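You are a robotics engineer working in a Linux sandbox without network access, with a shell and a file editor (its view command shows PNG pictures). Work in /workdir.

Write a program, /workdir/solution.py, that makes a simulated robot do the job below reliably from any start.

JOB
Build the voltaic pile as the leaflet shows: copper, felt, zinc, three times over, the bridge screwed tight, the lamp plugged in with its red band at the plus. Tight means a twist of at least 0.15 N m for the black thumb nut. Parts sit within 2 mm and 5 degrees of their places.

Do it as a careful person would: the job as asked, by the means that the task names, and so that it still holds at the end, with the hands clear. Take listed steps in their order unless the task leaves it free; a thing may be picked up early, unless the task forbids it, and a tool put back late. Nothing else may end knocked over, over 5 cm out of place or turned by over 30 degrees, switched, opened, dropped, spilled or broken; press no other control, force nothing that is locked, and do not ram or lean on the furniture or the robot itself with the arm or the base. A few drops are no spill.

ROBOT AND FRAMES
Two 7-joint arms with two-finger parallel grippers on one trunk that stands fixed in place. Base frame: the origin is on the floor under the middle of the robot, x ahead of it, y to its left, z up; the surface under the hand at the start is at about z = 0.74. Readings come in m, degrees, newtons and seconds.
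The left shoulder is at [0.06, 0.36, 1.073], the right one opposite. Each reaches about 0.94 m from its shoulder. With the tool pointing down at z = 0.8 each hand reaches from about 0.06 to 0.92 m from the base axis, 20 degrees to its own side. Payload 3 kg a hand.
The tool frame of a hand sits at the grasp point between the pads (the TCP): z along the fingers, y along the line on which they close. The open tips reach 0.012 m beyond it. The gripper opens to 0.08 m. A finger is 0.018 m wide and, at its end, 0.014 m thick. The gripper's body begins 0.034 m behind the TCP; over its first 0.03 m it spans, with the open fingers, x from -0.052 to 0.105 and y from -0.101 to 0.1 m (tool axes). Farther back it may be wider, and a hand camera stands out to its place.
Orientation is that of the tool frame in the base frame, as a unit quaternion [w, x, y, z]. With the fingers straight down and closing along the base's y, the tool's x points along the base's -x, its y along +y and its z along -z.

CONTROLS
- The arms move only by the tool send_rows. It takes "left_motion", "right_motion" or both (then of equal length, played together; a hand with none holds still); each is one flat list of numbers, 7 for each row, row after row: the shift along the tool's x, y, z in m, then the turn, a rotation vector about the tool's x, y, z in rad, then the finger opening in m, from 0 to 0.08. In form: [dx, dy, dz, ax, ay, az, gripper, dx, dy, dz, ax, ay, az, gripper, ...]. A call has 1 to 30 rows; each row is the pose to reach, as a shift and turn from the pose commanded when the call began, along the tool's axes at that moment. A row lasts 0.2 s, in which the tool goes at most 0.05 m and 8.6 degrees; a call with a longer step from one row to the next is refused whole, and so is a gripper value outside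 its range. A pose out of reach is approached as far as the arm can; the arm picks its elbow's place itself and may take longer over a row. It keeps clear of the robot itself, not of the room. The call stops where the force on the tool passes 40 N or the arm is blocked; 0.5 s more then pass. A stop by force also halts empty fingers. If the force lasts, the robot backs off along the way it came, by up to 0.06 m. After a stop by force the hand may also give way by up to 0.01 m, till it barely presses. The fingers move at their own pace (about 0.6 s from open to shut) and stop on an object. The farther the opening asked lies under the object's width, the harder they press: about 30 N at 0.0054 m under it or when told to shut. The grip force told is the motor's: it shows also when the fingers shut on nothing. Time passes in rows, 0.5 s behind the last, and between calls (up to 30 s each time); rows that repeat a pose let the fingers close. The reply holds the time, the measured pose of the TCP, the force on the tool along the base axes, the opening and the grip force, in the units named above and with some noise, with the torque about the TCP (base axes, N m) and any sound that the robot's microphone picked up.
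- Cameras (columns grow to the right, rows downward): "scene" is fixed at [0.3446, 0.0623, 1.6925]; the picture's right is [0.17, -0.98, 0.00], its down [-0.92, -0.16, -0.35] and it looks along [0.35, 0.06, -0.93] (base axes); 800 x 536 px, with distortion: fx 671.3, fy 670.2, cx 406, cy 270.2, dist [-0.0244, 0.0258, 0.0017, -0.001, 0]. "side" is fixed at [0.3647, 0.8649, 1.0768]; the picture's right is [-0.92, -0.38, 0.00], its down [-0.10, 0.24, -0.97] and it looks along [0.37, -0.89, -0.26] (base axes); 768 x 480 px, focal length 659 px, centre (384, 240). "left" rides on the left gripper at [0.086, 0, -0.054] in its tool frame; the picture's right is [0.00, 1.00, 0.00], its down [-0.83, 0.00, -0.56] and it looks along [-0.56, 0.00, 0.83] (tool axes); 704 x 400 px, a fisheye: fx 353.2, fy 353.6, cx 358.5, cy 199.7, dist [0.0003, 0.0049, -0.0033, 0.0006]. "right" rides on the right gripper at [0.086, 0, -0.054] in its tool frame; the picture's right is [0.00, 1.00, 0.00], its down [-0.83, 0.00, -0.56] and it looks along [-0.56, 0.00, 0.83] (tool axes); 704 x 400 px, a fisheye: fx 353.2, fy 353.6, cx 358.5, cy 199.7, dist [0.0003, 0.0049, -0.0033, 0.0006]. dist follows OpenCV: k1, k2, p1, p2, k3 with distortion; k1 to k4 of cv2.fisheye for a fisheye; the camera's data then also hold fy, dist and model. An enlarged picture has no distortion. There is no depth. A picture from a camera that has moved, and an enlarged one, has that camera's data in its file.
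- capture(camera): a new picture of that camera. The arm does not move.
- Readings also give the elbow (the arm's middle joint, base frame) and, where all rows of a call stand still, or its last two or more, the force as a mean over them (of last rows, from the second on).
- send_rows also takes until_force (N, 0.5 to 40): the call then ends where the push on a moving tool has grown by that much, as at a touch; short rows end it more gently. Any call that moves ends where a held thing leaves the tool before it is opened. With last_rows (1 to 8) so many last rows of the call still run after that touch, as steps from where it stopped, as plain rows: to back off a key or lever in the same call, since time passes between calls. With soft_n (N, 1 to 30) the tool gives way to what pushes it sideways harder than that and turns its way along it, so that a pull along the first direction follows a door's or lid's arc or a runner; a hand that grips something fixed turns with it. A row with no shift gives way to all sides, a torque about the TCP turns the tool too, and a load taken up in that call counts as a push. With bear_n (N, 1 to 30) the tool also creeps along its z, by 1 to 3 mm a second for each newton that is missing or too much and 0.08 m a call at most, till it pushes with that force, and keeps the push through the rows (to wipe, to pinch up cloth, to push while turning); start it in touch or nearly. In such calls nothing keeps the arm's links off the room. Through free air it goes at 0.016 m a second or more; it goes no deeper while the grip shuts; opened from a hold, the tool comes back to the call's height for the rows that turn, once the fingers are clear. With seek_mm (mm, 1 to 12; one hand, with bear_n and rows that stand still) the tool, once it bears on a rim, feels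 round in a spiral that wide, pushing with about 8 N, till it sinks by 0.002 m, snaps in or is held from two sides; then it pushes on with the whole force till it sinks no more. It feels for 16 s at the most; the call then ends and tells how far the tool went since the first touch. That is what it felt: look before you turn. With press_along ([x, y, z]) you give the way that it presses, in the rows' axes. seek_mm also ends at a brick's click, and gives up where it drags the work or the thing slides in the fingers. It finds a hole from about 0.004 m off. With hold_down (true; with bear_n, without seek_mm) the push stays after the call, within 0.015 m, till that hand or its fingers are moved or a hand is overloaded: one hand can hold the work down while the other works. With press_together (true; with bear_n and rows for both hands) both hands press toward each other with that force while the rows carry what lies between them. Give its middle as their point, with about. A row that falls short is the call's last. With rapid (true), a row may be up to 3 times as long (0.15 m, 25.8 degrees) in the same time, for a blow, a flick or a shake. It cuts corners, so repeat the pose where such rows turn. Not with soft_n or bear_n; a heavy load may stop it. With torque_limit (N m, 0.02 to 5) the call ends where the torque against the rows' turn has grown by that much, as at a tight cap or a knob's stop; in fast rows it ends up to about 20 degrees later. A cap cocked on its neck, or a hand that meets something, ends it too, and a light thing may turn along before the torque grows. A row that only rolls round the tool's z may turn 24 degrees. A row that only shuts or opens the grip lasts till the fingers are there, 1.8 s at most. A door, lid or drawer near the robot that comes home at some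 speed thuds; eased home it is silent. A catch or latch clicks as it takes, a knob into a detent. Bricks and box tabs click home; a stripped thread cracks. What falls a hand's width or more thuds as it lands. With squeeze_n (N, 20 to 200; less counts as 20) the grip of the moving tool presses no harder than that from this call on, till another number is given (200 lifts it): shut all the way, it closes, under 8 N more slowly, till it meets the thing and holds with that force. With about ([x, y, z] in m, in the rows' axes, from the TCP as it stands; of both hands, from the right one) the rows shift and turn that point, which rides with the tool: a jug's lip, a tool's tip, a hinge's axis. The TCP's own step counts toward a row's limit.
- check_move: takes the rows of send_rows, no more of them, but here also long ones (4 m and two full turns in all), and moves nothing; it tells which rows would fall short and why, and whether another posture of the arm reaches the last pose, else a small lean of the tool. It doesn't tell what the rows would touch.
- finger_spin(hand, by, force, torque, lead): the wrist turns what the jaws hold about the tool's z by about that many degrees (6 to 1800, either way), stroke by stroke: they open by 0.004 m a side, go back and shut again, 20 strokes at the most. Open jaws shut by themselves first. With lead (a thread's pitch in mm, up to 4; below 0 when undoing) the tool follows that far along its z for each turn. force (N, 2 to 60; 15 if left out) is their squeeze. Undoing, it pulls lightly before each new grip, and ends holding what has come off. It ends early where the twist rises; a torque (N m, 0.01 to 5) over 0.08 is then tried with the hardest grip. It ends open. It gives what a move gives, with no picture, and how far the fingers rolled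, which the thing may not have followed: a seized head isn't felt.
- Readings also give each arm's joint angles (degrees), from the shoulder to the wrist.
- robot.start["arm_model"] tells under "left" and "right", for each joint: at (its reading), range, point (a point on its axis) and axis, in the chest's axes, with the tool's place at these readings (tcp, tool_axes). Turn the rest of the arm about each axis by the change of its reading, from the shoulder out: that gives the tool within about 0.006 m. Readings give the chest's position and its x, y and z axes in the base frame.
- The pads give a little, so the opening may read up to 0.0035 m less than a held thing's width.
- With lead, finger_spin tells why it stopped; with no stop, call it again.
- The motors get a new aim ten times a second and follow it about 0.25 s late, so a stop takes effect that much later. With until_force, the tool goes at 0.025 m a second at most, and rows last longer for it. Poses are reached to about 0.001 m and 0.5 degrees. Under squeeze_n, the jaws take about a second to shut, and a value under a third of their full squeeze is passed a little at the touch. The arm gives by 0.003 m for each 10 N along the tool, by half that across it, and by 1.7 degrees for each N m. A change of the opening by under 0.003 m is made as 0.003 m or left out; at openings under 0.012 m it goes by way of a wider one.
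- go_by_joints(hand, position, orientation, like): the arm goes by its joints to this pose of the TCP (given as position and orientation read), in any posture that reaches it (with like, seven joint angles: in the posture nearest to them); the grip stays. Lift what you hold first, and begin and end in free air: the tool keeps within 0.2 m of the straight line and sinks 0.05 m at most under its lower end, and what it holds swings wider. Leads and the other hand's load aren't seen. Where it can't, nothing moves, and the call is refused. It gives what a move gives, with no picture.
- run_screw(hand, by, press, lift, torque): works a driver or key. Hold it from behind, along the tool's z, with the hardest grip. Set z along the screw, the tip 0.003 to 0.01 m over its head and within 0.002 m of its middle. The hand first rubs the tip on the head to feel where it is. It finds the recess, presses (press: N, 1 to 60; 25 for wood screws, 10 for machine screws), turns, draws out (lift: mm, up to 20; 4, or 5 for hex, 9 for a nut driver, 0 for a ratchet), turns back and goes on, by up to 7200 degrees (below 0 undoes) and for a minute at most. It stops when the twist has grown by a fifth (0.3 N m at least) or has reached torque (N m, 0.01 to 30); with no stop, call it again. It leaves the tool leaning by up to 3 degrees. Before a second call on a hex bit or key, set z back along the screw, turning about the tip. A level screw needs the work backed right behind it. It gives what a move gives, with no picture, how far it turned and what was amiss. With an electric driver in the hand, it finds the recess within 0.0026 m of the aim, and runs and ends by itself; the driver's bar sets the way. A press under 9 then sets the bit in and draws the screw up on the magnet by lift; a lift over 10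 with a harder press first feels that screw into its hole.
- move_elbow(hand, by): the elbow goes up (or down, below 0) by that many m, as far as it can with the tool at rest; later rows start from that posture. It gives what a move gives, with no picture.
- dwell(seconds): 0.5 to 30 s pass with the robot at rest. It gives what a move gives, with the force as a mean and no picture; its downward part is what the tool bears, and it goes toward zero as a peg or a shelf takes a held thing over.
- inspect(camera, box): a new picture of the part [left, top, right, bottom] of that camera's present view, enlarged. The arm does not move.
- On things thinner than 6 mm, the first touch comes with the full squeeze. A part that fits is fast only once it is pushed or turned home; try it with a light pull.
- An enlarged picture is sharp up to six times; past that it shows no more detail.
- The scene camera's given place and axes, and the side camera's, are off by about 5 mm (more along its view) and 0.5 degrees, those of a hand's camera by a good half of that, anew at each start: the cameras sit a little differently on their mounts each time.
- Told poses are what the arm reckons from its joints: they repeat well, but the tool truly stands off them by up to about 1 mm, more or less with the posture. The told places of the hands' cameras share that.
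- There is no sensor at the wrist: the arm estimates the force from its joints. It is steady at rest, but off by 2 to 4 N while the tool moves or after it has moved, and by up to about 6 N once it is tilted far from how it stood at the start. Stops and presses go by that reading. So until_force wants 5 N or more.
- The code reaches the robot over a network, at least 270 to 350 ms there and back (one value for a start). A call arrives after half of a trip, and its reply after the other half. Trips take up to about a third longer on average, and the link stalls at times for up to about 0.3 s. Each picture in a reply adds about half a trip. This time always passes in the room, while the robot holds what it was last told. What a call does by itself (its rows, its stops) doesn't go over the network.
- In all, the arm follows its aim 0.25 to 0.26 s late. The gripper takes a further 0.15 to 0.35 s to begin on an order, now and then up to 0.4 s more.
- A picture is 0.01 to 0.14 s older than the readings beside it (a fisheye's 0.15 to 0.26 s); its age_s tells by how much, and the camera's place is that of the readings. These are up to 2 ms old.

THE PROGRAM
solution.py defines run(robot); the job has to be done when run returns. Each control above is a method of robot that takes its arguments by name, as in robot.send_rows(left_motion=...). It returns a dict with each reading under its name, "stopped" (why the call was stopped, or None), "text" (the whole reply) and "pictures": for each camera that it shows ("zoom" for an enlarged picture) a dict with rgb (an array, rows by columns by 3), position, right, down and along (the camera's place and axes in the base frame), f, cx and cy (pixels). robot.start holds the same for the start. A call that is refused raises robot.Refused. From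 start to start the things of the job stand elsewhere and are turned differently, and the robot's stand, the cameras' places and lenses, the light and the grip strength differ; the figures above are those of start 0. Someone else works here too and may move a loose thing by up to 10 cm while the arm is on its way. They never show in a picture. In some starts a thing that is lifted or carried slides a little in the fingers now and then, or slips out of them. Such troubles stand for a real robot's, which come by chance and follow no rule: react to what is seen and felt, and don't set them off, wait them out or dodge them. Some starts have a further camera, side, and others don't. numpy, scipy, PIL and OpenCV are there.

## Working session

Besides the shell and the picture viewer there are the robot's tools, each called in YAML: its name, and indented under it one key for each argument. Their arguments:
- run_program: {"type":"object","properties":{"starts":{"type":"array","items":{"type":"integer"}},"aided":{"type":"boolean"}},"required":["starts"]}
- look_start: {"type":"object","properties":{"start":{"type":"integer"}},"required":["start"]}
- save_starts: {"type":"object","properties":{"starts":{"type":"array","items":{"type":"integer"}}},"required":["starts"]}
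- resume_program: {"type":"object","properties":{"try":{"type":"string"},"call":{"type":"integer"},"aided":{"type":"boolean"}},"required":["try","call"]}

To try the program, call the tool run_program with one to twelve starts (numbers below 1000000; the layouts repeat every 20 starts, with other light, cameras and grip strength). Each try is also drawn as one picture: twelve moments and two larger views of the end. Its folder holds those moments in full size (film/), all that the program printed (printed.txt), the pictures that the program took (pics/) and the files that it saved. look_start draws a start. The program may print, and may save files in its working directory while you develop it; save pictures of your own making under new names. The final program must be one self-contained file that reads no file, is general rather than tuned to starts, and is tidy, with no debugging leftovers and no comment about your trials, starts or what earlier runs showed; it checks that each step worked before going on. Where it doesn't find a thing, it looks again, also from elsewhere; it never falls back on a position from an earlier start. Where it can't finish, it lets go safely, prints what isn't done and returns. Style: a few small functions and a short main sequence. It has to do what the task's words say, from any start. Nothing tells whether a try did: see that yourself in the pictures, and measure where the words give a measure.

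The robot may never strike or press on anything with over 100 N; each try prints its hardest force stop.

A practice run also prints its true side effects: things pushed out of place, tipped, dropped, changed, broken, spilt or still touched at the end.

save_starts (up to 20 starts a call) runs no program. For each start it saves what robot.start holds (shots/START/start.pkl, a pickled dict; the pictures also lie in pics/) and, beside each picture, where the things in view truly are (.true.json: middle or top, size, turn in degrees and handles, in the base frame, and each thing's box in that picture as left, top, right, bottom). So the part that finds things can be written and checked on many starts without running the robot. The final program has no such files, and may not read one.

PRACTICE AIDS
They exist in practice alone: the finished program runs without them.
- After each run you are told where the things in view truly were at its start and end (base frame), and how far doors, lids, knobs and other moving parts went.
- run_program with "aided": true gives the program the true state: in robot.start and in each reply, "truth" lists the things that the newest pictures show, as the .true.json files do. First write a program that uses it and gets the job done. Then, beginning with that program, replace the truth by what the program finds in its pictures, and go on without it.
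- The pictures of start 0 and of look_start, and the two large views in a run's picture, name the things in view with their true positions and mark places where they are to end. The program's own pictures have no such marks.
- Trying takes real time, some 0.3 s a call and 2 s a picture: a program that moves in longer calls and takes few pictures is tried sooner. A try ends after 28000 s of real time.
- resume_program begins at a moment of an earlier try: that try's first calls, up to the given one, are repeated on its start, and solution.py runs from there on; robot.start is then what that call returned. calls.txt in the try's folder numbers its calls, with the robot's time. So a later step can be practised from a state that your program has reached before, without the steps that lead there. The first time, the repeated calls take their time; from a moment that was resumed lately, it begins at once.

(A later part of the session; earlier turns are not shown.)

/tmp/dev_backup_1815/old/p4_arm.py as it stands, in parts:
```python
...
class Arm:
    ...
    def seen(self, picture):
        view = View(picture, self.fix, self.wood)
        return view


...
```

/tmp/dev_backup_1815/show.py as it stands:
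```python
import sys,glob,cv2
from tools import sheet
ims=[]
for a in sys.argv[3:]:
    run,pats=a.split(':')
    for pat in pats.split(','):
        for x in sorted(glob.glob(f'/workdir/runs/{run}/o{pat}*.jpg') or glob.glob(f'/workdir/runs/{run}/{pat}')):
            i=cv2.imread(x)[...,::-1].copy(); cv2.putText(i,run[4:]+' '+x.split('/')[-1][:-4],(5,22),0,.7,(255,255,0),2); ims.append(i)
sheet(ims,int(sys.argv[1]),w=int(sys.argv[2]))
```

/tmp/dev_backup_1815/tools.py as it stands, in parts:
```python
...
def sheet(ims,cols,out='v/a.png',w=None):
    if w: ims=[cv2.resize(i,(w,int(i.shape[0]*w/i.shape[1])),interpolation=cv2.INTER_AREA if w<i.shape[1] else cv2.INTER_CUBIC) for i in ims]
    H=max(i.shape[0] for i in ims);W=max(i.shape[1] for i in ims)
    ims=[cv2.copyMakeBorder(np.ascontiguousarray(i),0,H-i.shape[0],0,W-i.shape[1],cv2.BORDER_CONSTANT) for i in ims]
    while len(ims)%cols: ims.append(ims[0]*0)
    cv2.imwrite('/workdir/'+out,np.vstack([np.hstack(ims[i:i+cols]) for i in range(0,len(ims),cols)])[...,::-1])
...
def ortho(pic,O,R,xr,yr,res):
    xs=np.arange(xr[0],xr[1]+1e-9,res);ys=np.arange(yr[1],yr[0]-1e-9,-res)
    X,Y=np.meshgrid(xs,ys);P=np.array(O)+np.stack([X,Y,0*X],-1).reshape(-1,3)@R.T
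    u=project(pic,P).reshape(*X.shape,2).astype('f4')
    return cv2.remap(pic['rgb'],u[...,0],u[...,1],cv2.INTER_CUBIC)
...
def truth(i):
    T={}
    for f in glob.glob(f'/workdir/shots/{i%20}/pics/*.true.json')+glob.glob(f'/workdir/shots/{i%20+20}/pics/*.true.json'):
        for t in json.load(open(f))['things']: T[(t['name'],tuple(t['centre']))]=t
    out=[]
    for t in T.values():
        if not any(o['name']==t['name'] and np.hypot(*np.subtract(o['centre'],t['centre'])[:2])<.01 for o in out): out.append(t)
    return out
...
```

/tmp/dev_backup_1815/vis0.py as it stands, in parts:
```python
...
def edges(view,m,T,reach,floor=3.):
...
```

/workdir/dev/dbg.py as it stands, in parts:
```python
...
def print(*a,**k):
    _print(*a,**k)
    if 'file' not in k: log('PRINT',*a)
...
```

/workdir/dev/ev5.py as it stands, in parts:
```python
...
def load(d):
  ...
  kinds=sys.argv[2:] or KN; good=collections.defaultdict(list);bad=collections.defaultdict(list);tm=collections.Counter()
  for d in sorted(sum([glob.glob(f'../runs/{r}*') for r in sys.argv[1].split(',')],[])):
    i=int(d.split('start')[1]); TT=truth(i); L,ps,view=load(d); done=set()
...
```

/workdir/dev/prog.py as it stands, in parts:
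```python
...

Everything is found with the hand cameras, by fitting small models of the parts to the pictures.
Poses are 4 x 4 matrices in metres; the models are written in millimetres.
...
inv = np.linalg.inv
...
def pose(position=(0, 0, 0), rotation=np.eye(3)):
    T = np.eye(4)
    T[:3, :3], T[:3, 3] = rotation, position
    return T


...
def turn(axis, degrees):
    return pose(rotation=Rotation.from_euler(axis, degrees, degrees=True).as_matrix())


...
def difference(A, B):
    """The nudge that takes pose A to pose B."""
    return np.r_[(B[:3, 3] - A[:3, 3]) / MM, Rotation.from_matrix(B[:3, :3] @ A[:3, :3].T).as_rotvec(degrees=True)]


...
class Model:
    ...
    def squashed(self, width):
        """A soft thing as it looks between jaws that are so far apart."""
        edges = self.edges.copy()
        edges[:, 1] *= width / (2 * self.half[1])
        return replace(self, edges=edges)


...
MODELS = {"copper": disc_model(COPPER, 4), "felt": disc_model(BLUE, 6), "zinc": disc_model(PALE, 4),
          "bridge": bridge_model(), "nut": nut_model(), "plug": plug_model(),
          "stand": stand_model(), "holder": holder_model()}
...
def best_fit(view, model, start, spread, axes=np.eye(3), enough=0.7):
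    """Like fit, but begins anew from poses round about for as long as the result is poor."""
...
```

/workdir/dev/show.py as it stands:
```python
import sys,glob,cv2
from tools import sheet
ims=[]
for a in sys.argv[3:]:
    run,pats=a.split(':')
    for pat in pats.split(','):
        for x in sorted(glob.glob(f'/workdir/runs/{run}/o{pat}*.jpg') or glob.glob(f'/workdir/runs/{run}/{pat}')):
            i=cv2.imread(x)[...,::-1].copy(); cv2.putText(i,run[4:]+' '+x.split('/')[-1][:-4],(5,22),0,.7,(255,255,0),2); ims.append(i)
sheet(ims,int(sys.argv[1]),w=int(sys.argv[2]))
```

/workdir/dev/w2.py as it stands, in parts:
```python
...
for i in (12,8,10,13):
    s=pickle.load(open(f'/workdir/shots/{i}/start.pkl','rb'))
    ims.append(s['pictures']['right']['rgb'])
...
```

```bash
cd /workdir/dev; cat > ev6.py <<'E'
from ev5 import *
from dataclasses import replace
M=P.MODELS['felt']
rows=[]
for d in sorted(sum([glob.glob(f'../runs/{r}*') for r in sys.argv[1].split(',')],[])):
    L,ps,view=load(d); lines=L.split('\n'); seen=set(); prev=None; first=False; op=0
    for l in lines:
        if 'grip<close_on' in l: first=True
        m=re.match(r'\[(\d+) \d+s\] [LR] .* o (\S+) (\S+)',l)
        if m: op=float(m[2]); F=float(m[3])
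        m=re.match(r'\[(\d+) \d+s\]\s+fit check_load felt \[(.*?)\] y(\S+) t(\S+) q(\S+) p\S+ d \[(.*?)\]',l)
        if m and m[1] not in seen and first:
            seen.add(m[1]); first=False
            dd=np.array(m[6].split(),float); exp=P.pose((np.array(m[2].split(),float)-dd[:3])/1e3)@P.turn('z',float(m[3]))
            v=view(int(m[1])); out=[]
            for k in (0,.15,.3,.45):
                mod=M.squashed(op+.3); e=mod.edges.copy(); e[:,0]*=1+k*(44-op-.3)/44; mod=replace(mod,edges=e)
                T,q=P.best_fit(v,mod,exp,np.array([3,.7,3,.05,.05,.05]),exp[:3,:3],enough=.85)
                U,q2=P.best_fit(v,mod,exp,np.array([3,.7,3,.5,8,.5]),exp[:3,:3],enough=.85)
                out.append([q,*(P.inv(exp)@T)[:3,3]*1e3,q2,P.difference(np.eye(4),P.inv(exp)@U)[4],(P.inv(exp)@U)[0,3]*1e3])
            rows.append(out)
            print(d[-7:],m[1],op,F,' | '.join(' '.join('%5.2f'%x for x in o[:2]+o[3:6]) for o in out))
rows=np.array(rows); print(np.median(rows,0)); print(np.percentile(rows,80,axis=0)-np.percentile(rows,20,axis=0))
E
OMP_NUM_THREADS=1 python3 ev6.py 034,032,029
```

```text
_start1 116 42.0 3.4  0.94  0.15  0.05  0.96 -0.33 |  0.95  0.40 -0.12  0.95 -0.15 |  0.97  0.64 -0.29  0.96  0.05 |  0.96  0.88 -0.45  0.97  0.24
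_start1 173 41.8 2.6  0.97  0.26 -0.25  0.97  0.37 |  0.98  0.52 -0.43  0.97  0.59 |  0.95  0.71 -0.56  0.97  0.81 |  0.91  0.88 -0.67  0.97  1.04
_start1 232 42.0 3.1  0.95 -0.61 -0.22  0.94  0.25 |  0.96 -0.38 -0.37  0.94  0.45 |  0.96 -0.18 -0.51  0.94  0.64 |  0.95  0.01 -0.63  0.94  0.85
start12 108 41.7 3.1  0.86  0.77 -6.22  0.95  0.29 |  0.87  1.13 -6.49  0.95  0.53 |  0.85  1.45 -6.72  0.95  0.80 |  0.82  1.68 -6.89  0.95  1.04
start12 193 41.5 3.3  0.97  0.13  0.19  0.96  0.22 |  0.97  0.43 -0.02  0.97  0.49 |  0.97  0.69 -0.19  0.97  0.75 |  0.92  0.88 -0.33  0.97  1.01
start12 260 41.6 3.6  0.99  0.59 -0.31  0.97  0.39 |  0.99  0.87 -0.50  0.97  0.63 |  0.95  1.11 -0.67  0.97  0.90 |  0.89  1.31 -0.81  0.97  1.15
_start2 98 42.0 2.8  0.94  0.82 -0.10  0.95 -0.29 |  0.95  1.05 -0.25  0.95 -0.09 |  0.95  1.30 -0.41  0.95  0.10 |  0.97  1.53 -0.56  0.96  0.31
_start2 157 41.8 2.3  0.94  0.51 -0.19  0.95  0.48 |  0.91  0.77 -0.35  0.96  0.68 |  0.88  0.96 -0.47  0.96  0.90 |  0.88  1.12 -0.57  0.96  1.12
_start2 218 41.8 2.7  0.94  0.90 -0.23  0.95  0.27 |  0.92  1.15 -0.39  0.96  0.49 |  0.90  1.39 -0.54  0.96  0.70 |  0.89  1.57 -0.66  0.97  0.92
_start4 118 41.8 3.2  0.92 -0.03  0.01  0.95 -0.44 |  0.94  0.24 -0.16  0.95 -0.22 |  0.98  0.49 -0.32  0.98  0.01 |  0.98  0.76 -0.50  0.97  0.24
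_start4 178 41.8 3.0  0.97  0.38 -0.74  0.96  0.18 |  0.98  0.67 -0.93  0.97  0.40 |  0.97  0.93 -1.09  0.98  0.61 |  0.94  1.17 -1.24  0.98  0.82
_start4 238 41.5 3.2  0.91  0.48 -5.25  0.94  0.27 |  0.93  0.84 -5.51  0.94  0.55 |  0.93  1.11 -5.71  0.95  0.76 |  0.87  1.40 -5.91  0.95  1.03
_start7 101 41.5 3.6  0.96 -0.15 -0.05  0.98 -0.15 |  0.99  0.17 -0.27  0.98  0.11 |  1.00  0.49 -0.48  0.99  0.37 |  0.98  0.77 -0.68  1.00  0.62
_start7 156 41.5 3.7  0.97 -0.21 -0.31  0.97 -0.05 |  0.99  0.13 -0.54  0.97  0.21 |  0.97  0.41 -0.74  0.97  0.43 |  0.95  0.68 -0.92  0.99  0.68
_start7 214 41.5 3.2  0.95 -0.14 -0.38  0.95 -0.02 |  0.97  0.19 -0.60  0.96  0.19 |  0.95  0.49 -0.79  0.95  0.49 |  0.92  0.74 -0.96  0.96  0.72
_start9 96 41.7 3.3  0.94  0.27  0.22  0.96 -0.31 |  0.96  0.55  0.04  0.96 -0.08 |  0.97  0.85 -0.16  0.96  0.16 |  0.98  1.14 -0.35  0.97  0.40
_start9 151 41.7 3.3  0.97  0.16  0.11  0.97 -0.17 |  0.98  0.44 -0.08  0.97  0.07 |  0.98  0.76 -0.28  0.99  0.31 |  0.98  1.02 -0.45  0.99  0.53
_start9 206 41.7 3.4  0.85  0.61  0.12  0.85  0.04 |  0.85  0.86  0.06  0.85  0.14 |  0.86  0.97  0.04  0.86  0.25 |  0.85  1.22 -0.02  0.86  0.36
_start5 103 37.1 22.6  0.96 -0.48  0.19  0.97  0.36 |  0.85  0.26 -0.31  0.96  1.13 |  0.66  0.20 -0.33  0.95  1.82 |  0.63  0.39 -0.47  0.87  2.53
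_start5 191 37.1 23.1  0.93 -0.28  0.15  0.94  0.57 |  0.75  0.24 -0.20  0.94  1.32 |  0.65  0.24 -0.23  0.94  2.08 |  0.65  0.22 -0.24  0.89  2.79
_start5 246 37.1 20.2  0.91 -0.70  0.53  0.95  0.31 |  0.76  0.10  0.00  0.95  1.05 |  0.57  0.72 -0.43  0.94  1.76 |  0.51  1.72 -1.11  0.87  2.42
_start6 104 36.4 30.0  0.85 -0.56  0.25  0.97  0.52 |  0.65  0.20 -0.28  0.97  1.37 |  0.59  0.43 -0.47  0.87  2.20 |  0.56  0.77 -0.71  0.85  2.93
_start6 159 36.7 27.4  0.98 -0.62  0.43  0.98  0.16 |  0.87  0.21 -0.16  0.98  1.02 |  0.71  0.36 -0.32  0.97  1.85 |  0.63  0.94 -0.71  0.92  2.72
_start6 216 36.4 29.6  0.91 -0.51  0.64  0.95  0.44 |  0.75  0.33  0.09  0.93  1.29 |  0.59  0.50 -0.04  0.94  2.11 |  0.58  0.72 -0.18  0.85  2.88
start10 103 36.1 35.6  0.96 -0.43  0.49  0.98  0.26 |  0.85  0.32 -0.02  0.97  1.13 |  0.65  0.85 -0.40  0.93  1.97 |  0.58  1.71 -0.93  0.85  2.91
start10 157 36.1 30.5  0.65  0.26  0.91  0.98  2.06 |  0.66  0.72  0.68  0.95  2.88 |  0.61  1.98 -0.15  0.86  3.66 |  0.61  4.41 -1.80  0.84  4.35
start10 214 35.7 35.4  0.61  0.17  0.11  0.95  0.41 |  0.62  1.62 -0.23  0.95  0.77 |  0.60  6.49  3.84  0.95  1.12 |  0.56  1.99 -0.33  0.88  1.40
start11 98 36.3 33.7  0.74  0.22  0.66  0.97  0.56 |  0.65  0.93  0.17  0.96  1.34 |  0.60  1.88 -0.48  0.95  2.14 |  0.52  2.70 -1.05  0.86  2.90
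start11 156 36.0 37.2  0.86 -0.83  0.55  0.99  0.29 |  0.69 -0.07  0.03  0.96  1.16 |  0.60  0.21 -0.16  0.95  1.96 |  0.53  1.24 -0.86  0.85  2.75
start11 213 36.3 32.9  0.72 -0.40  0.69  0.93  0.69 |  0.60  0.51  0.11  0.93  1.46 |  0.53  0.89 -0.19  0.90  2.24 |  0.46  2.45 -1.20  0.85  2.88
start13 100 36.8 24.3  0.76 -1.91  0.17  0.96 -2.32 |  0.80 -1.14 -0.30  0.95 -1.38 |  0.86 -0.47 -0.70  0.87 -0.41 |  0.82  0.08 -1.19  0.76  0.56
start14 127 36.7 27.0  0.95  0.21  0.56  0.99  0.28 |  0.75  1.04 -0.00  0.98  1.10 |  0.60  1.16 -0.11  0.95  1.96 |  0.61  1.56 -0.40  0.90  2.78
start14 181 36.5 29.4  0.95 -0.02  0.42  0.95  0.14 |  0.86  0.71 -0.08  0.96  0.96 |  0.66  0.89 -0.25  0.93  1.84 |  0.63  1.24 -0.52  0.85  2.68
start14 236 36.2 30.0  0.88 -4.29  5.42  0.93  0.72 |  0.79 -3.34  5.01  0.91  1.26 |  0.57 -1.98  4.40  0.92  1.82 |  0.55 -0.96  3.94  0.85  2.42
start15 104 36.4 29.8  0.94 -0.36  0.63  0.98  0.63 |  0.68  0.80 -0.15  0.97  1.49 |  0.60  0.44  0.04  0.95  2.38 |  0.56  0.36  0.07  0.85  3.12
start15 162 36.0 33.8  0.81 -0.35  0.77  0.97  0.62 |  0.63  0.31  0.34  0.96  1.44 |  0.59  0.64  0.11  0.88  2.23 |  0.52  2.25 -0.91  0.81  2.98
start15 216 36.4 31.4  0.70 -0.54  0.23  0.98  0.42 |  0.61  0.15 -0.22  0.96  1.19 |  0.57  1.00 -0.77  0.94  1.94 |  0.55  1.22 -0.92  0.88  2.65
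_start8 105 36.3 28.3  0.59 -0.86  0.88  0.95  0.58 |  0.56  0.31  0.09  0.85  1.42 |  0.56 -0.24  0.57  0.87  2.16 |  0.55  0.05  0.24  0.80  2.84
_start8 166 36.7 25.6  0.94  0.04  0.84  0.99  0.70 |  0.75  0.67  0.43  0.98  1.38 |  0.61  0.72  0.36  0.97  2.09 |  0.57  0.58  0.39  0.88  2.80
_start8 221 36.5 28.6  0.92  0.23  1.24  0.92  0.85 |  0.80  1.03  0.68  0.95  1.56 |  0.64  0.83  0.76  0.95  2.36 |  0.58  0.77  0.76  0.86  3.10
[[ 0.94 -0.02 -0.01  0.19  0.96  0.29 -0.41]
 [ 0.85  0.44 -0.01 -0.16  0.96  0.87 -0.12]
 [ 0.69  0.72 -0.02 -0.32  0.95  1.44  0.04]
 [ 0.64  1.07  0.01 -0.64  0.89  1.91  0.15]]
[[0.13 0.84 0.7  0.87 0.04 0.6  1.25]
 [0.29 0.67 0.71 0.46 0.03 1.17 1.09]
 [0.37 0.71 0.63 0.56 0.05 1.69 1.  ]
 [0.38 0.93 0.65 0.67 0.12 2.21 0.95]]
```

```bash
cd /workdir; grep -n -B32 -A28 -m1 "slipped" runs/034_start10/log.txt | cut -c1-200; grep PRINT runs/034_start10/log.txt
```

```text
203-[204 430s] L travel<park [380.4 440.1 999.5] F [-0.7, -1.1, 1.5] o 52.7 0.1     E365
204-[205 435s] R travel<pick_up [807.  -27.  855.5] F [-0.6, 0.6, 0.1] o 52.0 0.0     E-259
205-[206 436s] R travel<pick_up [806.4 -25.7 827.2] F [0.7, -0.4, 0.6] o 52.0 0.0     E-256
206-[207 436s]   fit pick_up felt [806.7 -22.2 756.4] y-13.3 t0.0 q0.96 p0.98 d [-0.7  1.2 -0.1 -0.   0.   0. ]
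207-[208 440s] R close_on<pick_up [806.1 -24.7 791.9] F [1.6, 2.4, 0.9] o 52.0 0.0 {'until_force': 15}    E-253
208-[209 443s] R close_on<pick_up [805.3 -24.7 766.3] F [1.0, 1.0, 1.3] o 52.0 0.0 {'until_force': 8}    E-252
209-[210 445s] R grip<close_on [805.3 -24.7 766.2] F [0.9, 0.8, 1.3] o 35.7 35.8     E-252
210-[211 448s] R close_on<pick_up [805.2 -24.5 786.4] F [1.7, 1.6, 1.4] o 35.7 36.2     E-253
211-[211 448s] STOP felt seat [734.  109.1 819.7] y79.1 t160.2
212-[212 450s] R travel<hover [804.3 -24.5 853.8] F [1.5, 0.2, -0.2] o 35.7 36.0     E-259
213-[213 453s] R travel<hover [733.6 108.5 868.2] F [0.3, 2.1, 0.1] o 35.7 35.4     E-214
214-[214 453s]   fit check_load felt [733.1 109.8 859. ] y78.5 t2.1 q0.95 p0.88 d [-1.  -1.5  0.6  0.2  2.1  0.1]
215-[214 453s]   fit check_load felt [733.5 110.4 858.8] y78.4 t0.1 q0.56 p0.89 d [ 0.4  0.5 -0.2 -0.   0.   0. ]
216-[215 453s]   fit check_stand stand [688.4 153.9 760. ] y137.7 t0.1 q0.68 p0.72 d [-0.   0.6  0.   0.   0.  -0.4]
217-[216 457s] R approach<slip_on [734.2 110.5 843.4] F [0.6, 0.3, 1.7] o 35.7 35.8 {'until_force': 12}    E-210
218-[217 459s] R approach<slip_on [734.3 110.3 831.9] F [0.9, 1.0, 1.3] o 35.7 35.1 {'until_force': 12}    E-209
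219-[218 462s] R thread<slip_on [734.3 110.2 820.7] F [-0.2, 0.9, 2.5] o 35.7 35.3 {'until_force': 10}    E-208
220-[219 464s] R grip<let_go [734.3 110.1 818.6] F [1.5, 2.0, 1.4] o 51.7 0.1     E-208
221-[220 466s] R is_seated<attempt [734.4 110.2 861.7] F [1.9, 0.7, -0.8] o 51.7 0.2     E-212
222-[221 466s]   fit is_seated felt [733.9 112.8 795.9] y137.7 t0.1 q0.83 p0.90 d [-0.3  0.7 -0.7 -0.1  0.1 -0. ]
223-[221 466s] ==== step 9 zinc
224-[222 471s] R travel<park [ 379.8 -379.8 1000.1] F [2.0, 1.7, 1.0] o 51.7 0.1     E-369
225-[223 475s] L travel<pick_up [664.3 -22.  853. ] F [-0.2, -2.1, 1.2] o 52.7 0.1     E230
226-[224 477s] L travel<pick_up [664.4 -22.  827.1] F [-0.7, -1.2, 1.4] o 52.7 0.0     E228
227-[225 477s]   fit pick_up zinc [663.  -22.8 756.5] y-13.2 t0.0 q0.91 p0.98 d [-0.8 -0.7  0.   0.   0.   0. ]
228-[226 481s] L close_on<pick_up [662.3 -22.8 791.7] F [0.2, -0.3, 1.5] o 52.7 0.0 {'until_force': 15}    E222
229-[227 484s] L close_on<pick_up [663.2 -22.9 766.6] F [-0.2, -1.4, 1.6] o 52.7 0.1 {'until_force': 8}    E219
230-[228 486s] L grip<close_on [663.3 -23.1 766.9] F [-0.1, -1.2, 1.8] o 42.3 36.2     E220
231-[229 489s] L close_on<pick_up [663.  -22.9 786.5] F [-0.5, -0.8, 1.0] o 42.3 35.9     E223
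232-[229 489s] STOP zinc seat [734.3 111.8 819.8] y-72.3 t179.4
233-[230 491s] L travel<hover [663.3 -23.6 852.5] F [-0.9, -0.6, 0.8] o 42.3 35.8     E232
234-[231 493s] L travel<hover [734.  111.4 869.2] F [-2.0, -1.3, 0.5] o 32.4 0.1  stopped in row 8 (left hand): the held thing left the tool; the commanded pose is now the measured one   E285
235:[232 496s] PRINT Step 9: the part slipped out of the fingers.
236-[233 497s] L is_seated<attempt [734.5 111.3 868.2] F [-1.8, -1.2, 0.5] o 0.0 25.3     E285
237-[234 497s]   fit is_seated zinc [734.1 112.8 798.7] y137.7 t1.6 q0.67 p0.08 d [-0.1  0.6 -3.8 -1.5 -0.2  0. ]
238-[235 500s] L travel<watch [742.  102.9 900.9] F [-0.9, -2.2, 1.8] o 79.8 0.1     E274
239-[236 500s]   fit check_stand stand [688.5 153.3 760. ] y138.1 t0.1 q0.93 p0.57 d [ 0.1 -0.6 -0.  -0.   0.   0.4]
240-[237 500s]   fit is_seated zinc [734.  112.6 799.2] y138.1 t2.0 q0.65 p0.04 d [-0.6  0.6 -3.4 -2.  -0.3 -0. ]
241-[238 505s] L travel<watch [746.4 116.7 901.9] F [-0.5, -1.7, 1.0] o 79.8 0.0     E254
242-[239 505s]   fit check_stand stand [688.5 153.7 760. ] y138.1 t0.1 q0.94 p0.72 d [-0.1  0.4  0.   0.   0.   0. ]
243-[240 505s]   fit is_seated zinc [734.5 112.3 797.8] y138.1 t0.7 q0.67 p0.04 d [-0.1 -0.  -4.8  0.  -0.6  0. ]
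244-[241 509s] L travel<watch [ 726.3  114.3 1070.1] F [-0.6, -0.7, 1.0] o 79.8 0.1     E270
245-[243 509s]   fit scan zinc [872.6 174.4 740. ] y-11.2 t0.0 q0.69 p0.99 d [ 0.1  0.1 -0.  -0.   0.   0. ]
246-[243 509s] PRINT Step 9: no hand can take the zinc where it lies.
247-[244 520s] L travel<watch [824.5 186.4 934.6] F [0.1, -1.0, 0.3] o 79.8 0.0     E291
248-[246 520s]   fit scan zinc [872.7 175.2 740. ] y1.8 t0.0 q0.83 p0.99 d [ 0. -0.  0. -0. -0.  0.]
249-[247 520s]   fit scan plug [909.9 260.4 758.5] y-4.2 t90.0 q0.00 p0.80 d [0. 0. 0. 0. 0. 0.]
250-[247 520s] PRINT Step 9: no hand can take the zinc where it lies.
251-[248 528s] L travel<watch [825.6 186.7 934.8] F [0.1, -0.8, 0.5] o 79.8 0.1     E291
252-[250 528s]   fit scan zinc [872.9 175.1 740. ] y0.4 t0.0 q0.82 p0.99 d [ 0.1 -0.1 -0.   0.   0.   0.4]
253-[251 528s]   fit scan plug [915.6 261.4 750.5] y-4.0 t90.0 q0.00 p0.80 d [0. 0. 0. 0. 0. 0.]
254-[251 528s] PRINT Step 9: no hand can take the zinc where it lies.
255-[252 535s] L travel<watch [825.6 186.7 934.8] F [0.2, -0.7, 0.5] o 79.8 0.0     E291
256-[254 535s]   fit scan zinc [872.9 175.1 740. ] y3.4 t0.0 q0.83 p0.98 d [ 0.1 -0.1 -0.   0.   0.   0. ]
257-[255 535s]   fit scan plug [915.7 261.4 750.5] y-4.1 t90.0 q0.00 p0.80 d [0. 0. 0. 0. 0. 0.]
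258-[255 535s] PRINT Step 9: no hand can take the zinc where it lies.
259-[256 543s] L travel<watch [824.5 186.4 935.7] F [0.2, -0.7, 0.3] o 79.8 0.1     E291
260-[258 543s]   fit scan zinc [872.7 175.1 740. ] y4.1 t0.0 q0.81 p0.98 d [ 0.  -0.  -0.   0.   0.  -0.4]
261-[259 543s]   fit scan plug [910.  260.4 758.5] y-4.2 t90.0 q0.00 p0.80 d [0. 0. 0. 0. 0. 0.]
262-[259 543s] PRINT Step 9: no hand can take the zinc where it lies.
263-[260 551s] L travel<watch [825.4 186.9 934.5] F [0.3, -1.1, 0.9] o 79.8 0.2     E291
[232 496s] PRINT Step 9: the part slipped out of the fingers.
[243 509s] PRINT Step 9: no hand can take the zinc where it lies.
[247 520s] PRINT Step 9: no hand can take the zinc where it lies.
[251 528s] PRINT Step 9: no hand can take the zinc where it lies.
[255 535s] PRINT Step 9: no hand can take the zinc where it lies.
[259 543s] PRINT Step 9: no hand can take the zinc where it lies.
[263 551s] PRINT Step 9: no hand can take the zinc where it lies.
[267 559s] PRINT Step 9: no hand can take the zinc where it lies.
[272 567s] PRINT Step 9: no hand can take the zinc where it lies.
[277 575s] PRINT Step 9: no hand can take the zinc where it lies.
[277 575s] PRINT Giving up: the zinc wouldn't go on.
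[278 585s] PRINT Not done: zinc, bridge, nut, nut, plug.
```

```bash
cd /workdir; grep -E "PRINT" runs/03[24]*/log.txt | cut -c1-150 | grep -v start13
```

```text
runs/032_start5/log.txt:[157 328s] PRINT Step 5: the part slipped out of the fingers.
runs/032_start5/log.txt:[431 1438s] PRINT The pile is built.
runs/032_start6/log.txt:[221 452s] PRINT Step 8: the felt caught on the way in.
runs/032_start6/log.txt:[370 1103s] PRINT The pile is built.
runs/034_start10/log.txt:[232 496s] PRINT Step 9: the part slipped out of the fingers.
runs/034_start10/log.txt:[243 509s] PRINT Step 9: no hand can take the zinc where it lies.
runs/034_start10/log.txt:[247 520s] PRINT Step 9: no hand can take the zinc where it lies.
runs/034_start10/log.txt:[251 528s] PRINT Step 9: no hand can take the zinc where it lies.
runs/034_start10/log.txt:[255 535s] PRINT Step 9: no hand can take the zinc where it lies.
runs/034_start10/log.txt:[259 543s] PRINT Step 9: no hand can take the zinc where it lies.
runs/034_start10/log.txt:[263 551s] PRINT Step 9: no hand can take the zinc where it lies.
runs/034_start10/log.txt:[267 559s] PRINT Step 9: no hand can take the zinc where it lies.
runs/034_start10/log.txt:[272 567s] PRINT Step 9: no hand can take the zinc where it lies.
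runs/034_start10/log.txt:[277 575s] PRINT Step 9: no hand can take the zinc where it lies.
runs/034_start10/log.txt:[277 575s] PRINT Giving up: the zinc wouldn't go on.
runs/034_start10/log.txt:[278 585s] PRINT Not done: zinc, bridge, nut, nut, plug.
runs/034_start11/log.txt:[313 1008s] PRINT Step 13: the plug is no longer where it was.
runs/034_start11/log.txt:[358 1111s] PRINT The pile is built.
runs/034_start14/log.txt:[16 28s] PRINT Trying again: the left hand didn't get where it was sent.
runs/034_start14/log.txt:[241 473s] PRINT Step 8: the felt caught on the way in.
runs/034_start14/log.txt:[248 486s] PRINT Step 8: the felt caught on the way in.
runs/034_start14/log.txt:[255 499s] PRINT Step 8: the felt caught on the way in.
runs/034_start14/log.txt:[406 1131s] PRINT The pile is built.
runs/034_start15/log.txt:[350 1065s] PRINT The pile is built.
runs/034_start8/log.txt:[110 223s] PRINT Step 2: the felt caught on the way in.
runs/034_start8/log.txt:[378 1219s] PRINT The pile is built.
```

```bash
cd /workdir; ls runs/034_start10/film | tail -5; ls runs/034_start10 | grep -v "^o"; cd dev; python3 show.py 2 800 034_start10:246,film/*12*,pics/000_scene.png,pics/000_side.png; cat tools.py | head -40
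```

```text
07_243s.png
08_305s.png
09_379s.png
10_471s.png
11_585s.png
cal2.pkl
calls.txt
film
film.png
log.txt
pics
printed.txt
solution.py
import cv2,numpy as np,pickle,glob,sys
def sheet(ims,cols,out='v/a.png',w=None):
    if w: ims=[cv2.resize(i,(w,int(i.shape[0]*w/i.shape[1])),interpolation=cv2.INTER_AREA if w<i.shape[1] else cv2.INTER_CUBIC) for i in ims]
    H=max(i.shape[0] for i in ims);W=max(i.shape[1] for i in ims)
    ims=[cv2.copyMakeBorder(np.ascontiguousarray(i),0,H-i.shape[0],0,W-i.shape[1],cv2.BORDER_CONSTANT) for i in ims]
    while len(ims)%cols: ims.append(ims[0]*0)
    cv2.imwrite('/workdir/'+out,np.vstack([np.hstack(ims[i:i+cols]) for i in range(0,len(ims),cols)])[...,::-1])
def load(run):
    return pickle.load(open(glob.glob(f'/workdir/runs/{run}*/**/log.pkl',recursive=True)[0],'rb'))
from lib0 import project,rz,ry,Rot
def ortho(pic,O,R,xr,yr,res):
    xs=np.arange(xr[0],xr[1]+1e-9,res);ys=np.arange(yr[1],yr[0]-1e-9,-res)
    X,Y=np.meshgrid(xs,ys);P=np.array(O)+np.stack([X,Y,0*X],-1).reshape(-1,3)@R.T
    u=project(pic,P).reshape(*X.shape,2).astype('f4')
    return cv2.remap(pic['rgb'],u[...,0],u[...,1],cv2.INTER_CUBIC)
def grid(im,xr,yr,res,step=.01):
    im=im.copy()
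    for x in np.arange(np.ceil(xr[0]/step-1e-6)*step,xr[1],step):
        c=int(round((x-xr[0])/res)); im[::4,c]=(0,255,255); cv2.putText(im,'%d'%round(x*1e3),(c+1,10),0,.35,(0,255,0))
    for y in np.arange(np.ceil(yr[0]/step-1e-6)*step,yr[1],step):
        r=min(int(round((yr[1]-y)/res)),len(im)-1); im[r,::4]=(0,255,255); cv2.putText(im,'%d'%round(y*1e3),(0,r-1),0,.35,(0,255,0))
    return im
import json
def truth(i):
    T={}
    for f in glob.glob(f'/workdir/shots/{i%20}/pics/*.true.json')+glob.glob(f'/workdir/shots/{i%20+20}/pics/*.true.json'):
        for t in json.load(open(f))['things']: T[(t['name'],tuple(t['centre']))]=t
    out=[]
    for t in T.values():
        if not any(o['name']==t['name'] and np.hypot(*np.subtract(o['centre'],t['centre'])[:2])<.01 for o in out): out.append(t)
    return out
def overlay(view,items,text=''):
    import prog as P
    im=np.clip(view.image,0,255).astype(np.uint8).copy()
    for model,T in items:
        p,o,vis=P.edge_points(view,model.edges,T)
        for u in view.project(p)[vis]:
            if abs(u).max()<5000: cv2.circle(im,(int(round(u[0]*16)),int(round(u[1]*16))),10,(0,255,0),-1,cv2.LINE_AA,4)
    return im
def crop(im,u,r,text=''):
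```

View /workdir/v/a.png

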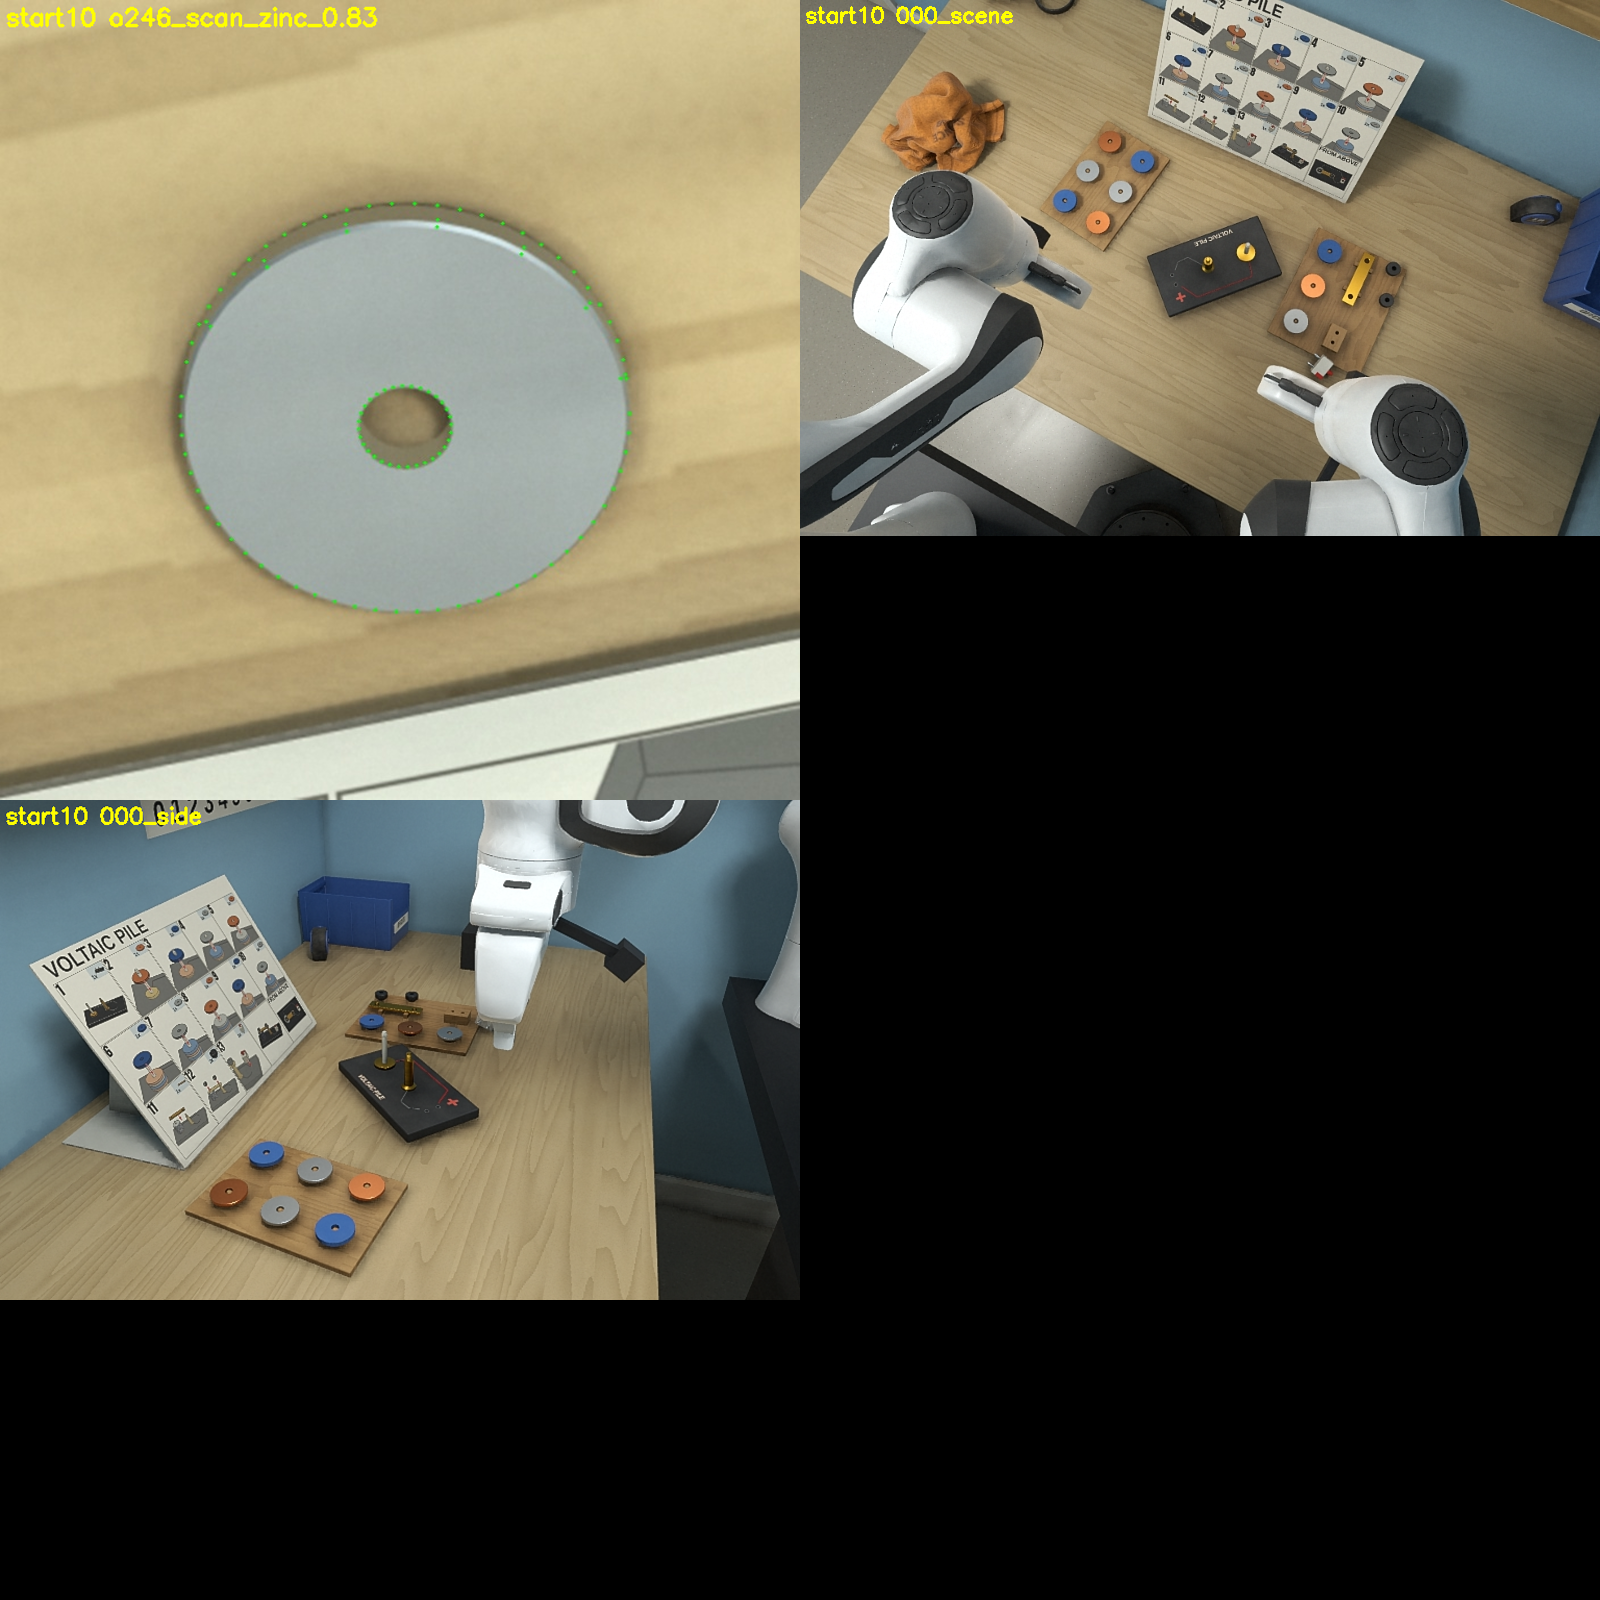

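```bash
cd /workdir/dev; cat > t1.py <<'E'
from tools import *
import collections
names=collections.Counter()
for i in range(20):
    T=truth(i)
    for t in T: names[t['name']]+=1
    lf=[t for t in T if 'leaflet' in t['name'] or 'card' in t['name']]
    d=[t for t in T if 'disc' in t['name']]; st=[t for t in T if 'stand' in t['name']][0]; br=[t for t in T if 'bridge' in t['name']][0]
    print(i,[{k:v for k,v in t.items() if k not in('box','name')} for t in lf],'discmax %.3f'%max(t['centre'][0] for t in d),'stand',st['centre'][:2],'bridge',br['centre'][:2])
print(names)
E
python3 t1.py
```

```text
0 [] discmax 0.816 stand [0.664, 0.131] bridge [0.785, -0.14]
1 [] discmax 0.706 stand [0.568, 0.141] bridge [0.686, -0.142]
2 [] discmax 0.767 stand [0.668, -0.012] bridge [0.735, -0.29]
3 [] discmax 0.765 stand [0.658, 0.083] bridge [0.748, -0.186]
4 [] discmax 0.704 stand [0.633, 0.207] bridge [0.681, -0.094]
5 [] discmax 0.757 stand [0.6, -0.015] bridge [0.735, -0.29]
6 [] discmax 0.757 stand [0.62, 0.088] bridge [0.735, -0.19]
7 [] discmax 0.818 stand [0.746, -0.031] bridge [0.792, -0.299]
8 [] discmax 0.707 stand [0.643, 0.107] bridge [0.685, -0.14]
9 [] discmax 0.811 stand [0.738, 0.151] bridge [0.785, -0.09]
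10 [] discmax 0.813 stand [0.688, 0.154] bridge [0.785, -0.09]
11 [] discmax 0.711 stand [0.647, -0.002] bridge [0.685, -0.24]
12 [] discmax 0.809 stand [0.648, 0.018] bridge [0.785, -0.24]
13 [] discmax 0.767 stand [0.594, 0.029] bridge [0.747, -0.235]
14 [] discmax 0.714 stand [0.606, 0.146] bridge [0.685, -0.19]
15 [] discmax 0.765 stand [0.626, 0.027] bridge [0.746, -0.236]
16 [] discmax 0.714 stand [0.567, 0.051] bridge [0.685, -0.19]
17 [] discmax 0.719 stand [0.552, 0.097] bridge [0.696, -0.195]
18 [] discmax 0.755 stand [0.649, -0.012] bridge [0.739, -0.237]
19 [] discmax 0.715 stand [0.64, 0.113] bridge [0.671, -0.188]
Counter({'copper disc': 60, 'felt disc': 60, 'zinc disc': 60, 'black thumb nut': 40, 'pile stand': 20, 'brass bridge': 20, 'lamp plug': 20, 'fittings board': 20, 'disc board': 20, 'orange t-shirt': 1})
```

```bash
cd /workdir/dev; cat > t2.py <<'E'
from tools import *
ims=[]
for i in range(20):
    s=pickle.load(open(f'/workdir/shots/{i}/start.pkl','rb')); p=s['pictures']['scene']
    xr,yr,res=(.3,1.15),(-.6,.7),.0032
    im=ortho(p,(0,0,.74),np.eye(3),xr,yr,res)
    T=truth(i); d=[t for t in T if 'disc' in t['name'] and 'board' not in t['name']]; st=[t for t in T if 'stand' in t['name']][0]; br=[t for t in T if 'bridge' in t['name']][0]
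    wall=max(max(t['centre'][0] for t in d)+.05,st['centre'][0]+.11,br['centre'][0]+.061+.012+.005)
    im=np.ascontiguousarray(im); c=int((wall-xr[0])/res); im[::3,c]=(255,0,0)
    for x in (.4,.5,.6,.7,.8,.9,1.,1.1): im[::8,int((x-xr[0])/res)]=(0,255,255)
    im=np.ascontiguousarray(np.rot90(im)); cv2.putText(im,'%d wall %.3f'%(i,wall),(5,255),0,.6,(255,255,0),2); ims.append(im)
sheet(ims,4)
E
python3 t2.py
```

```text
(no output)
```

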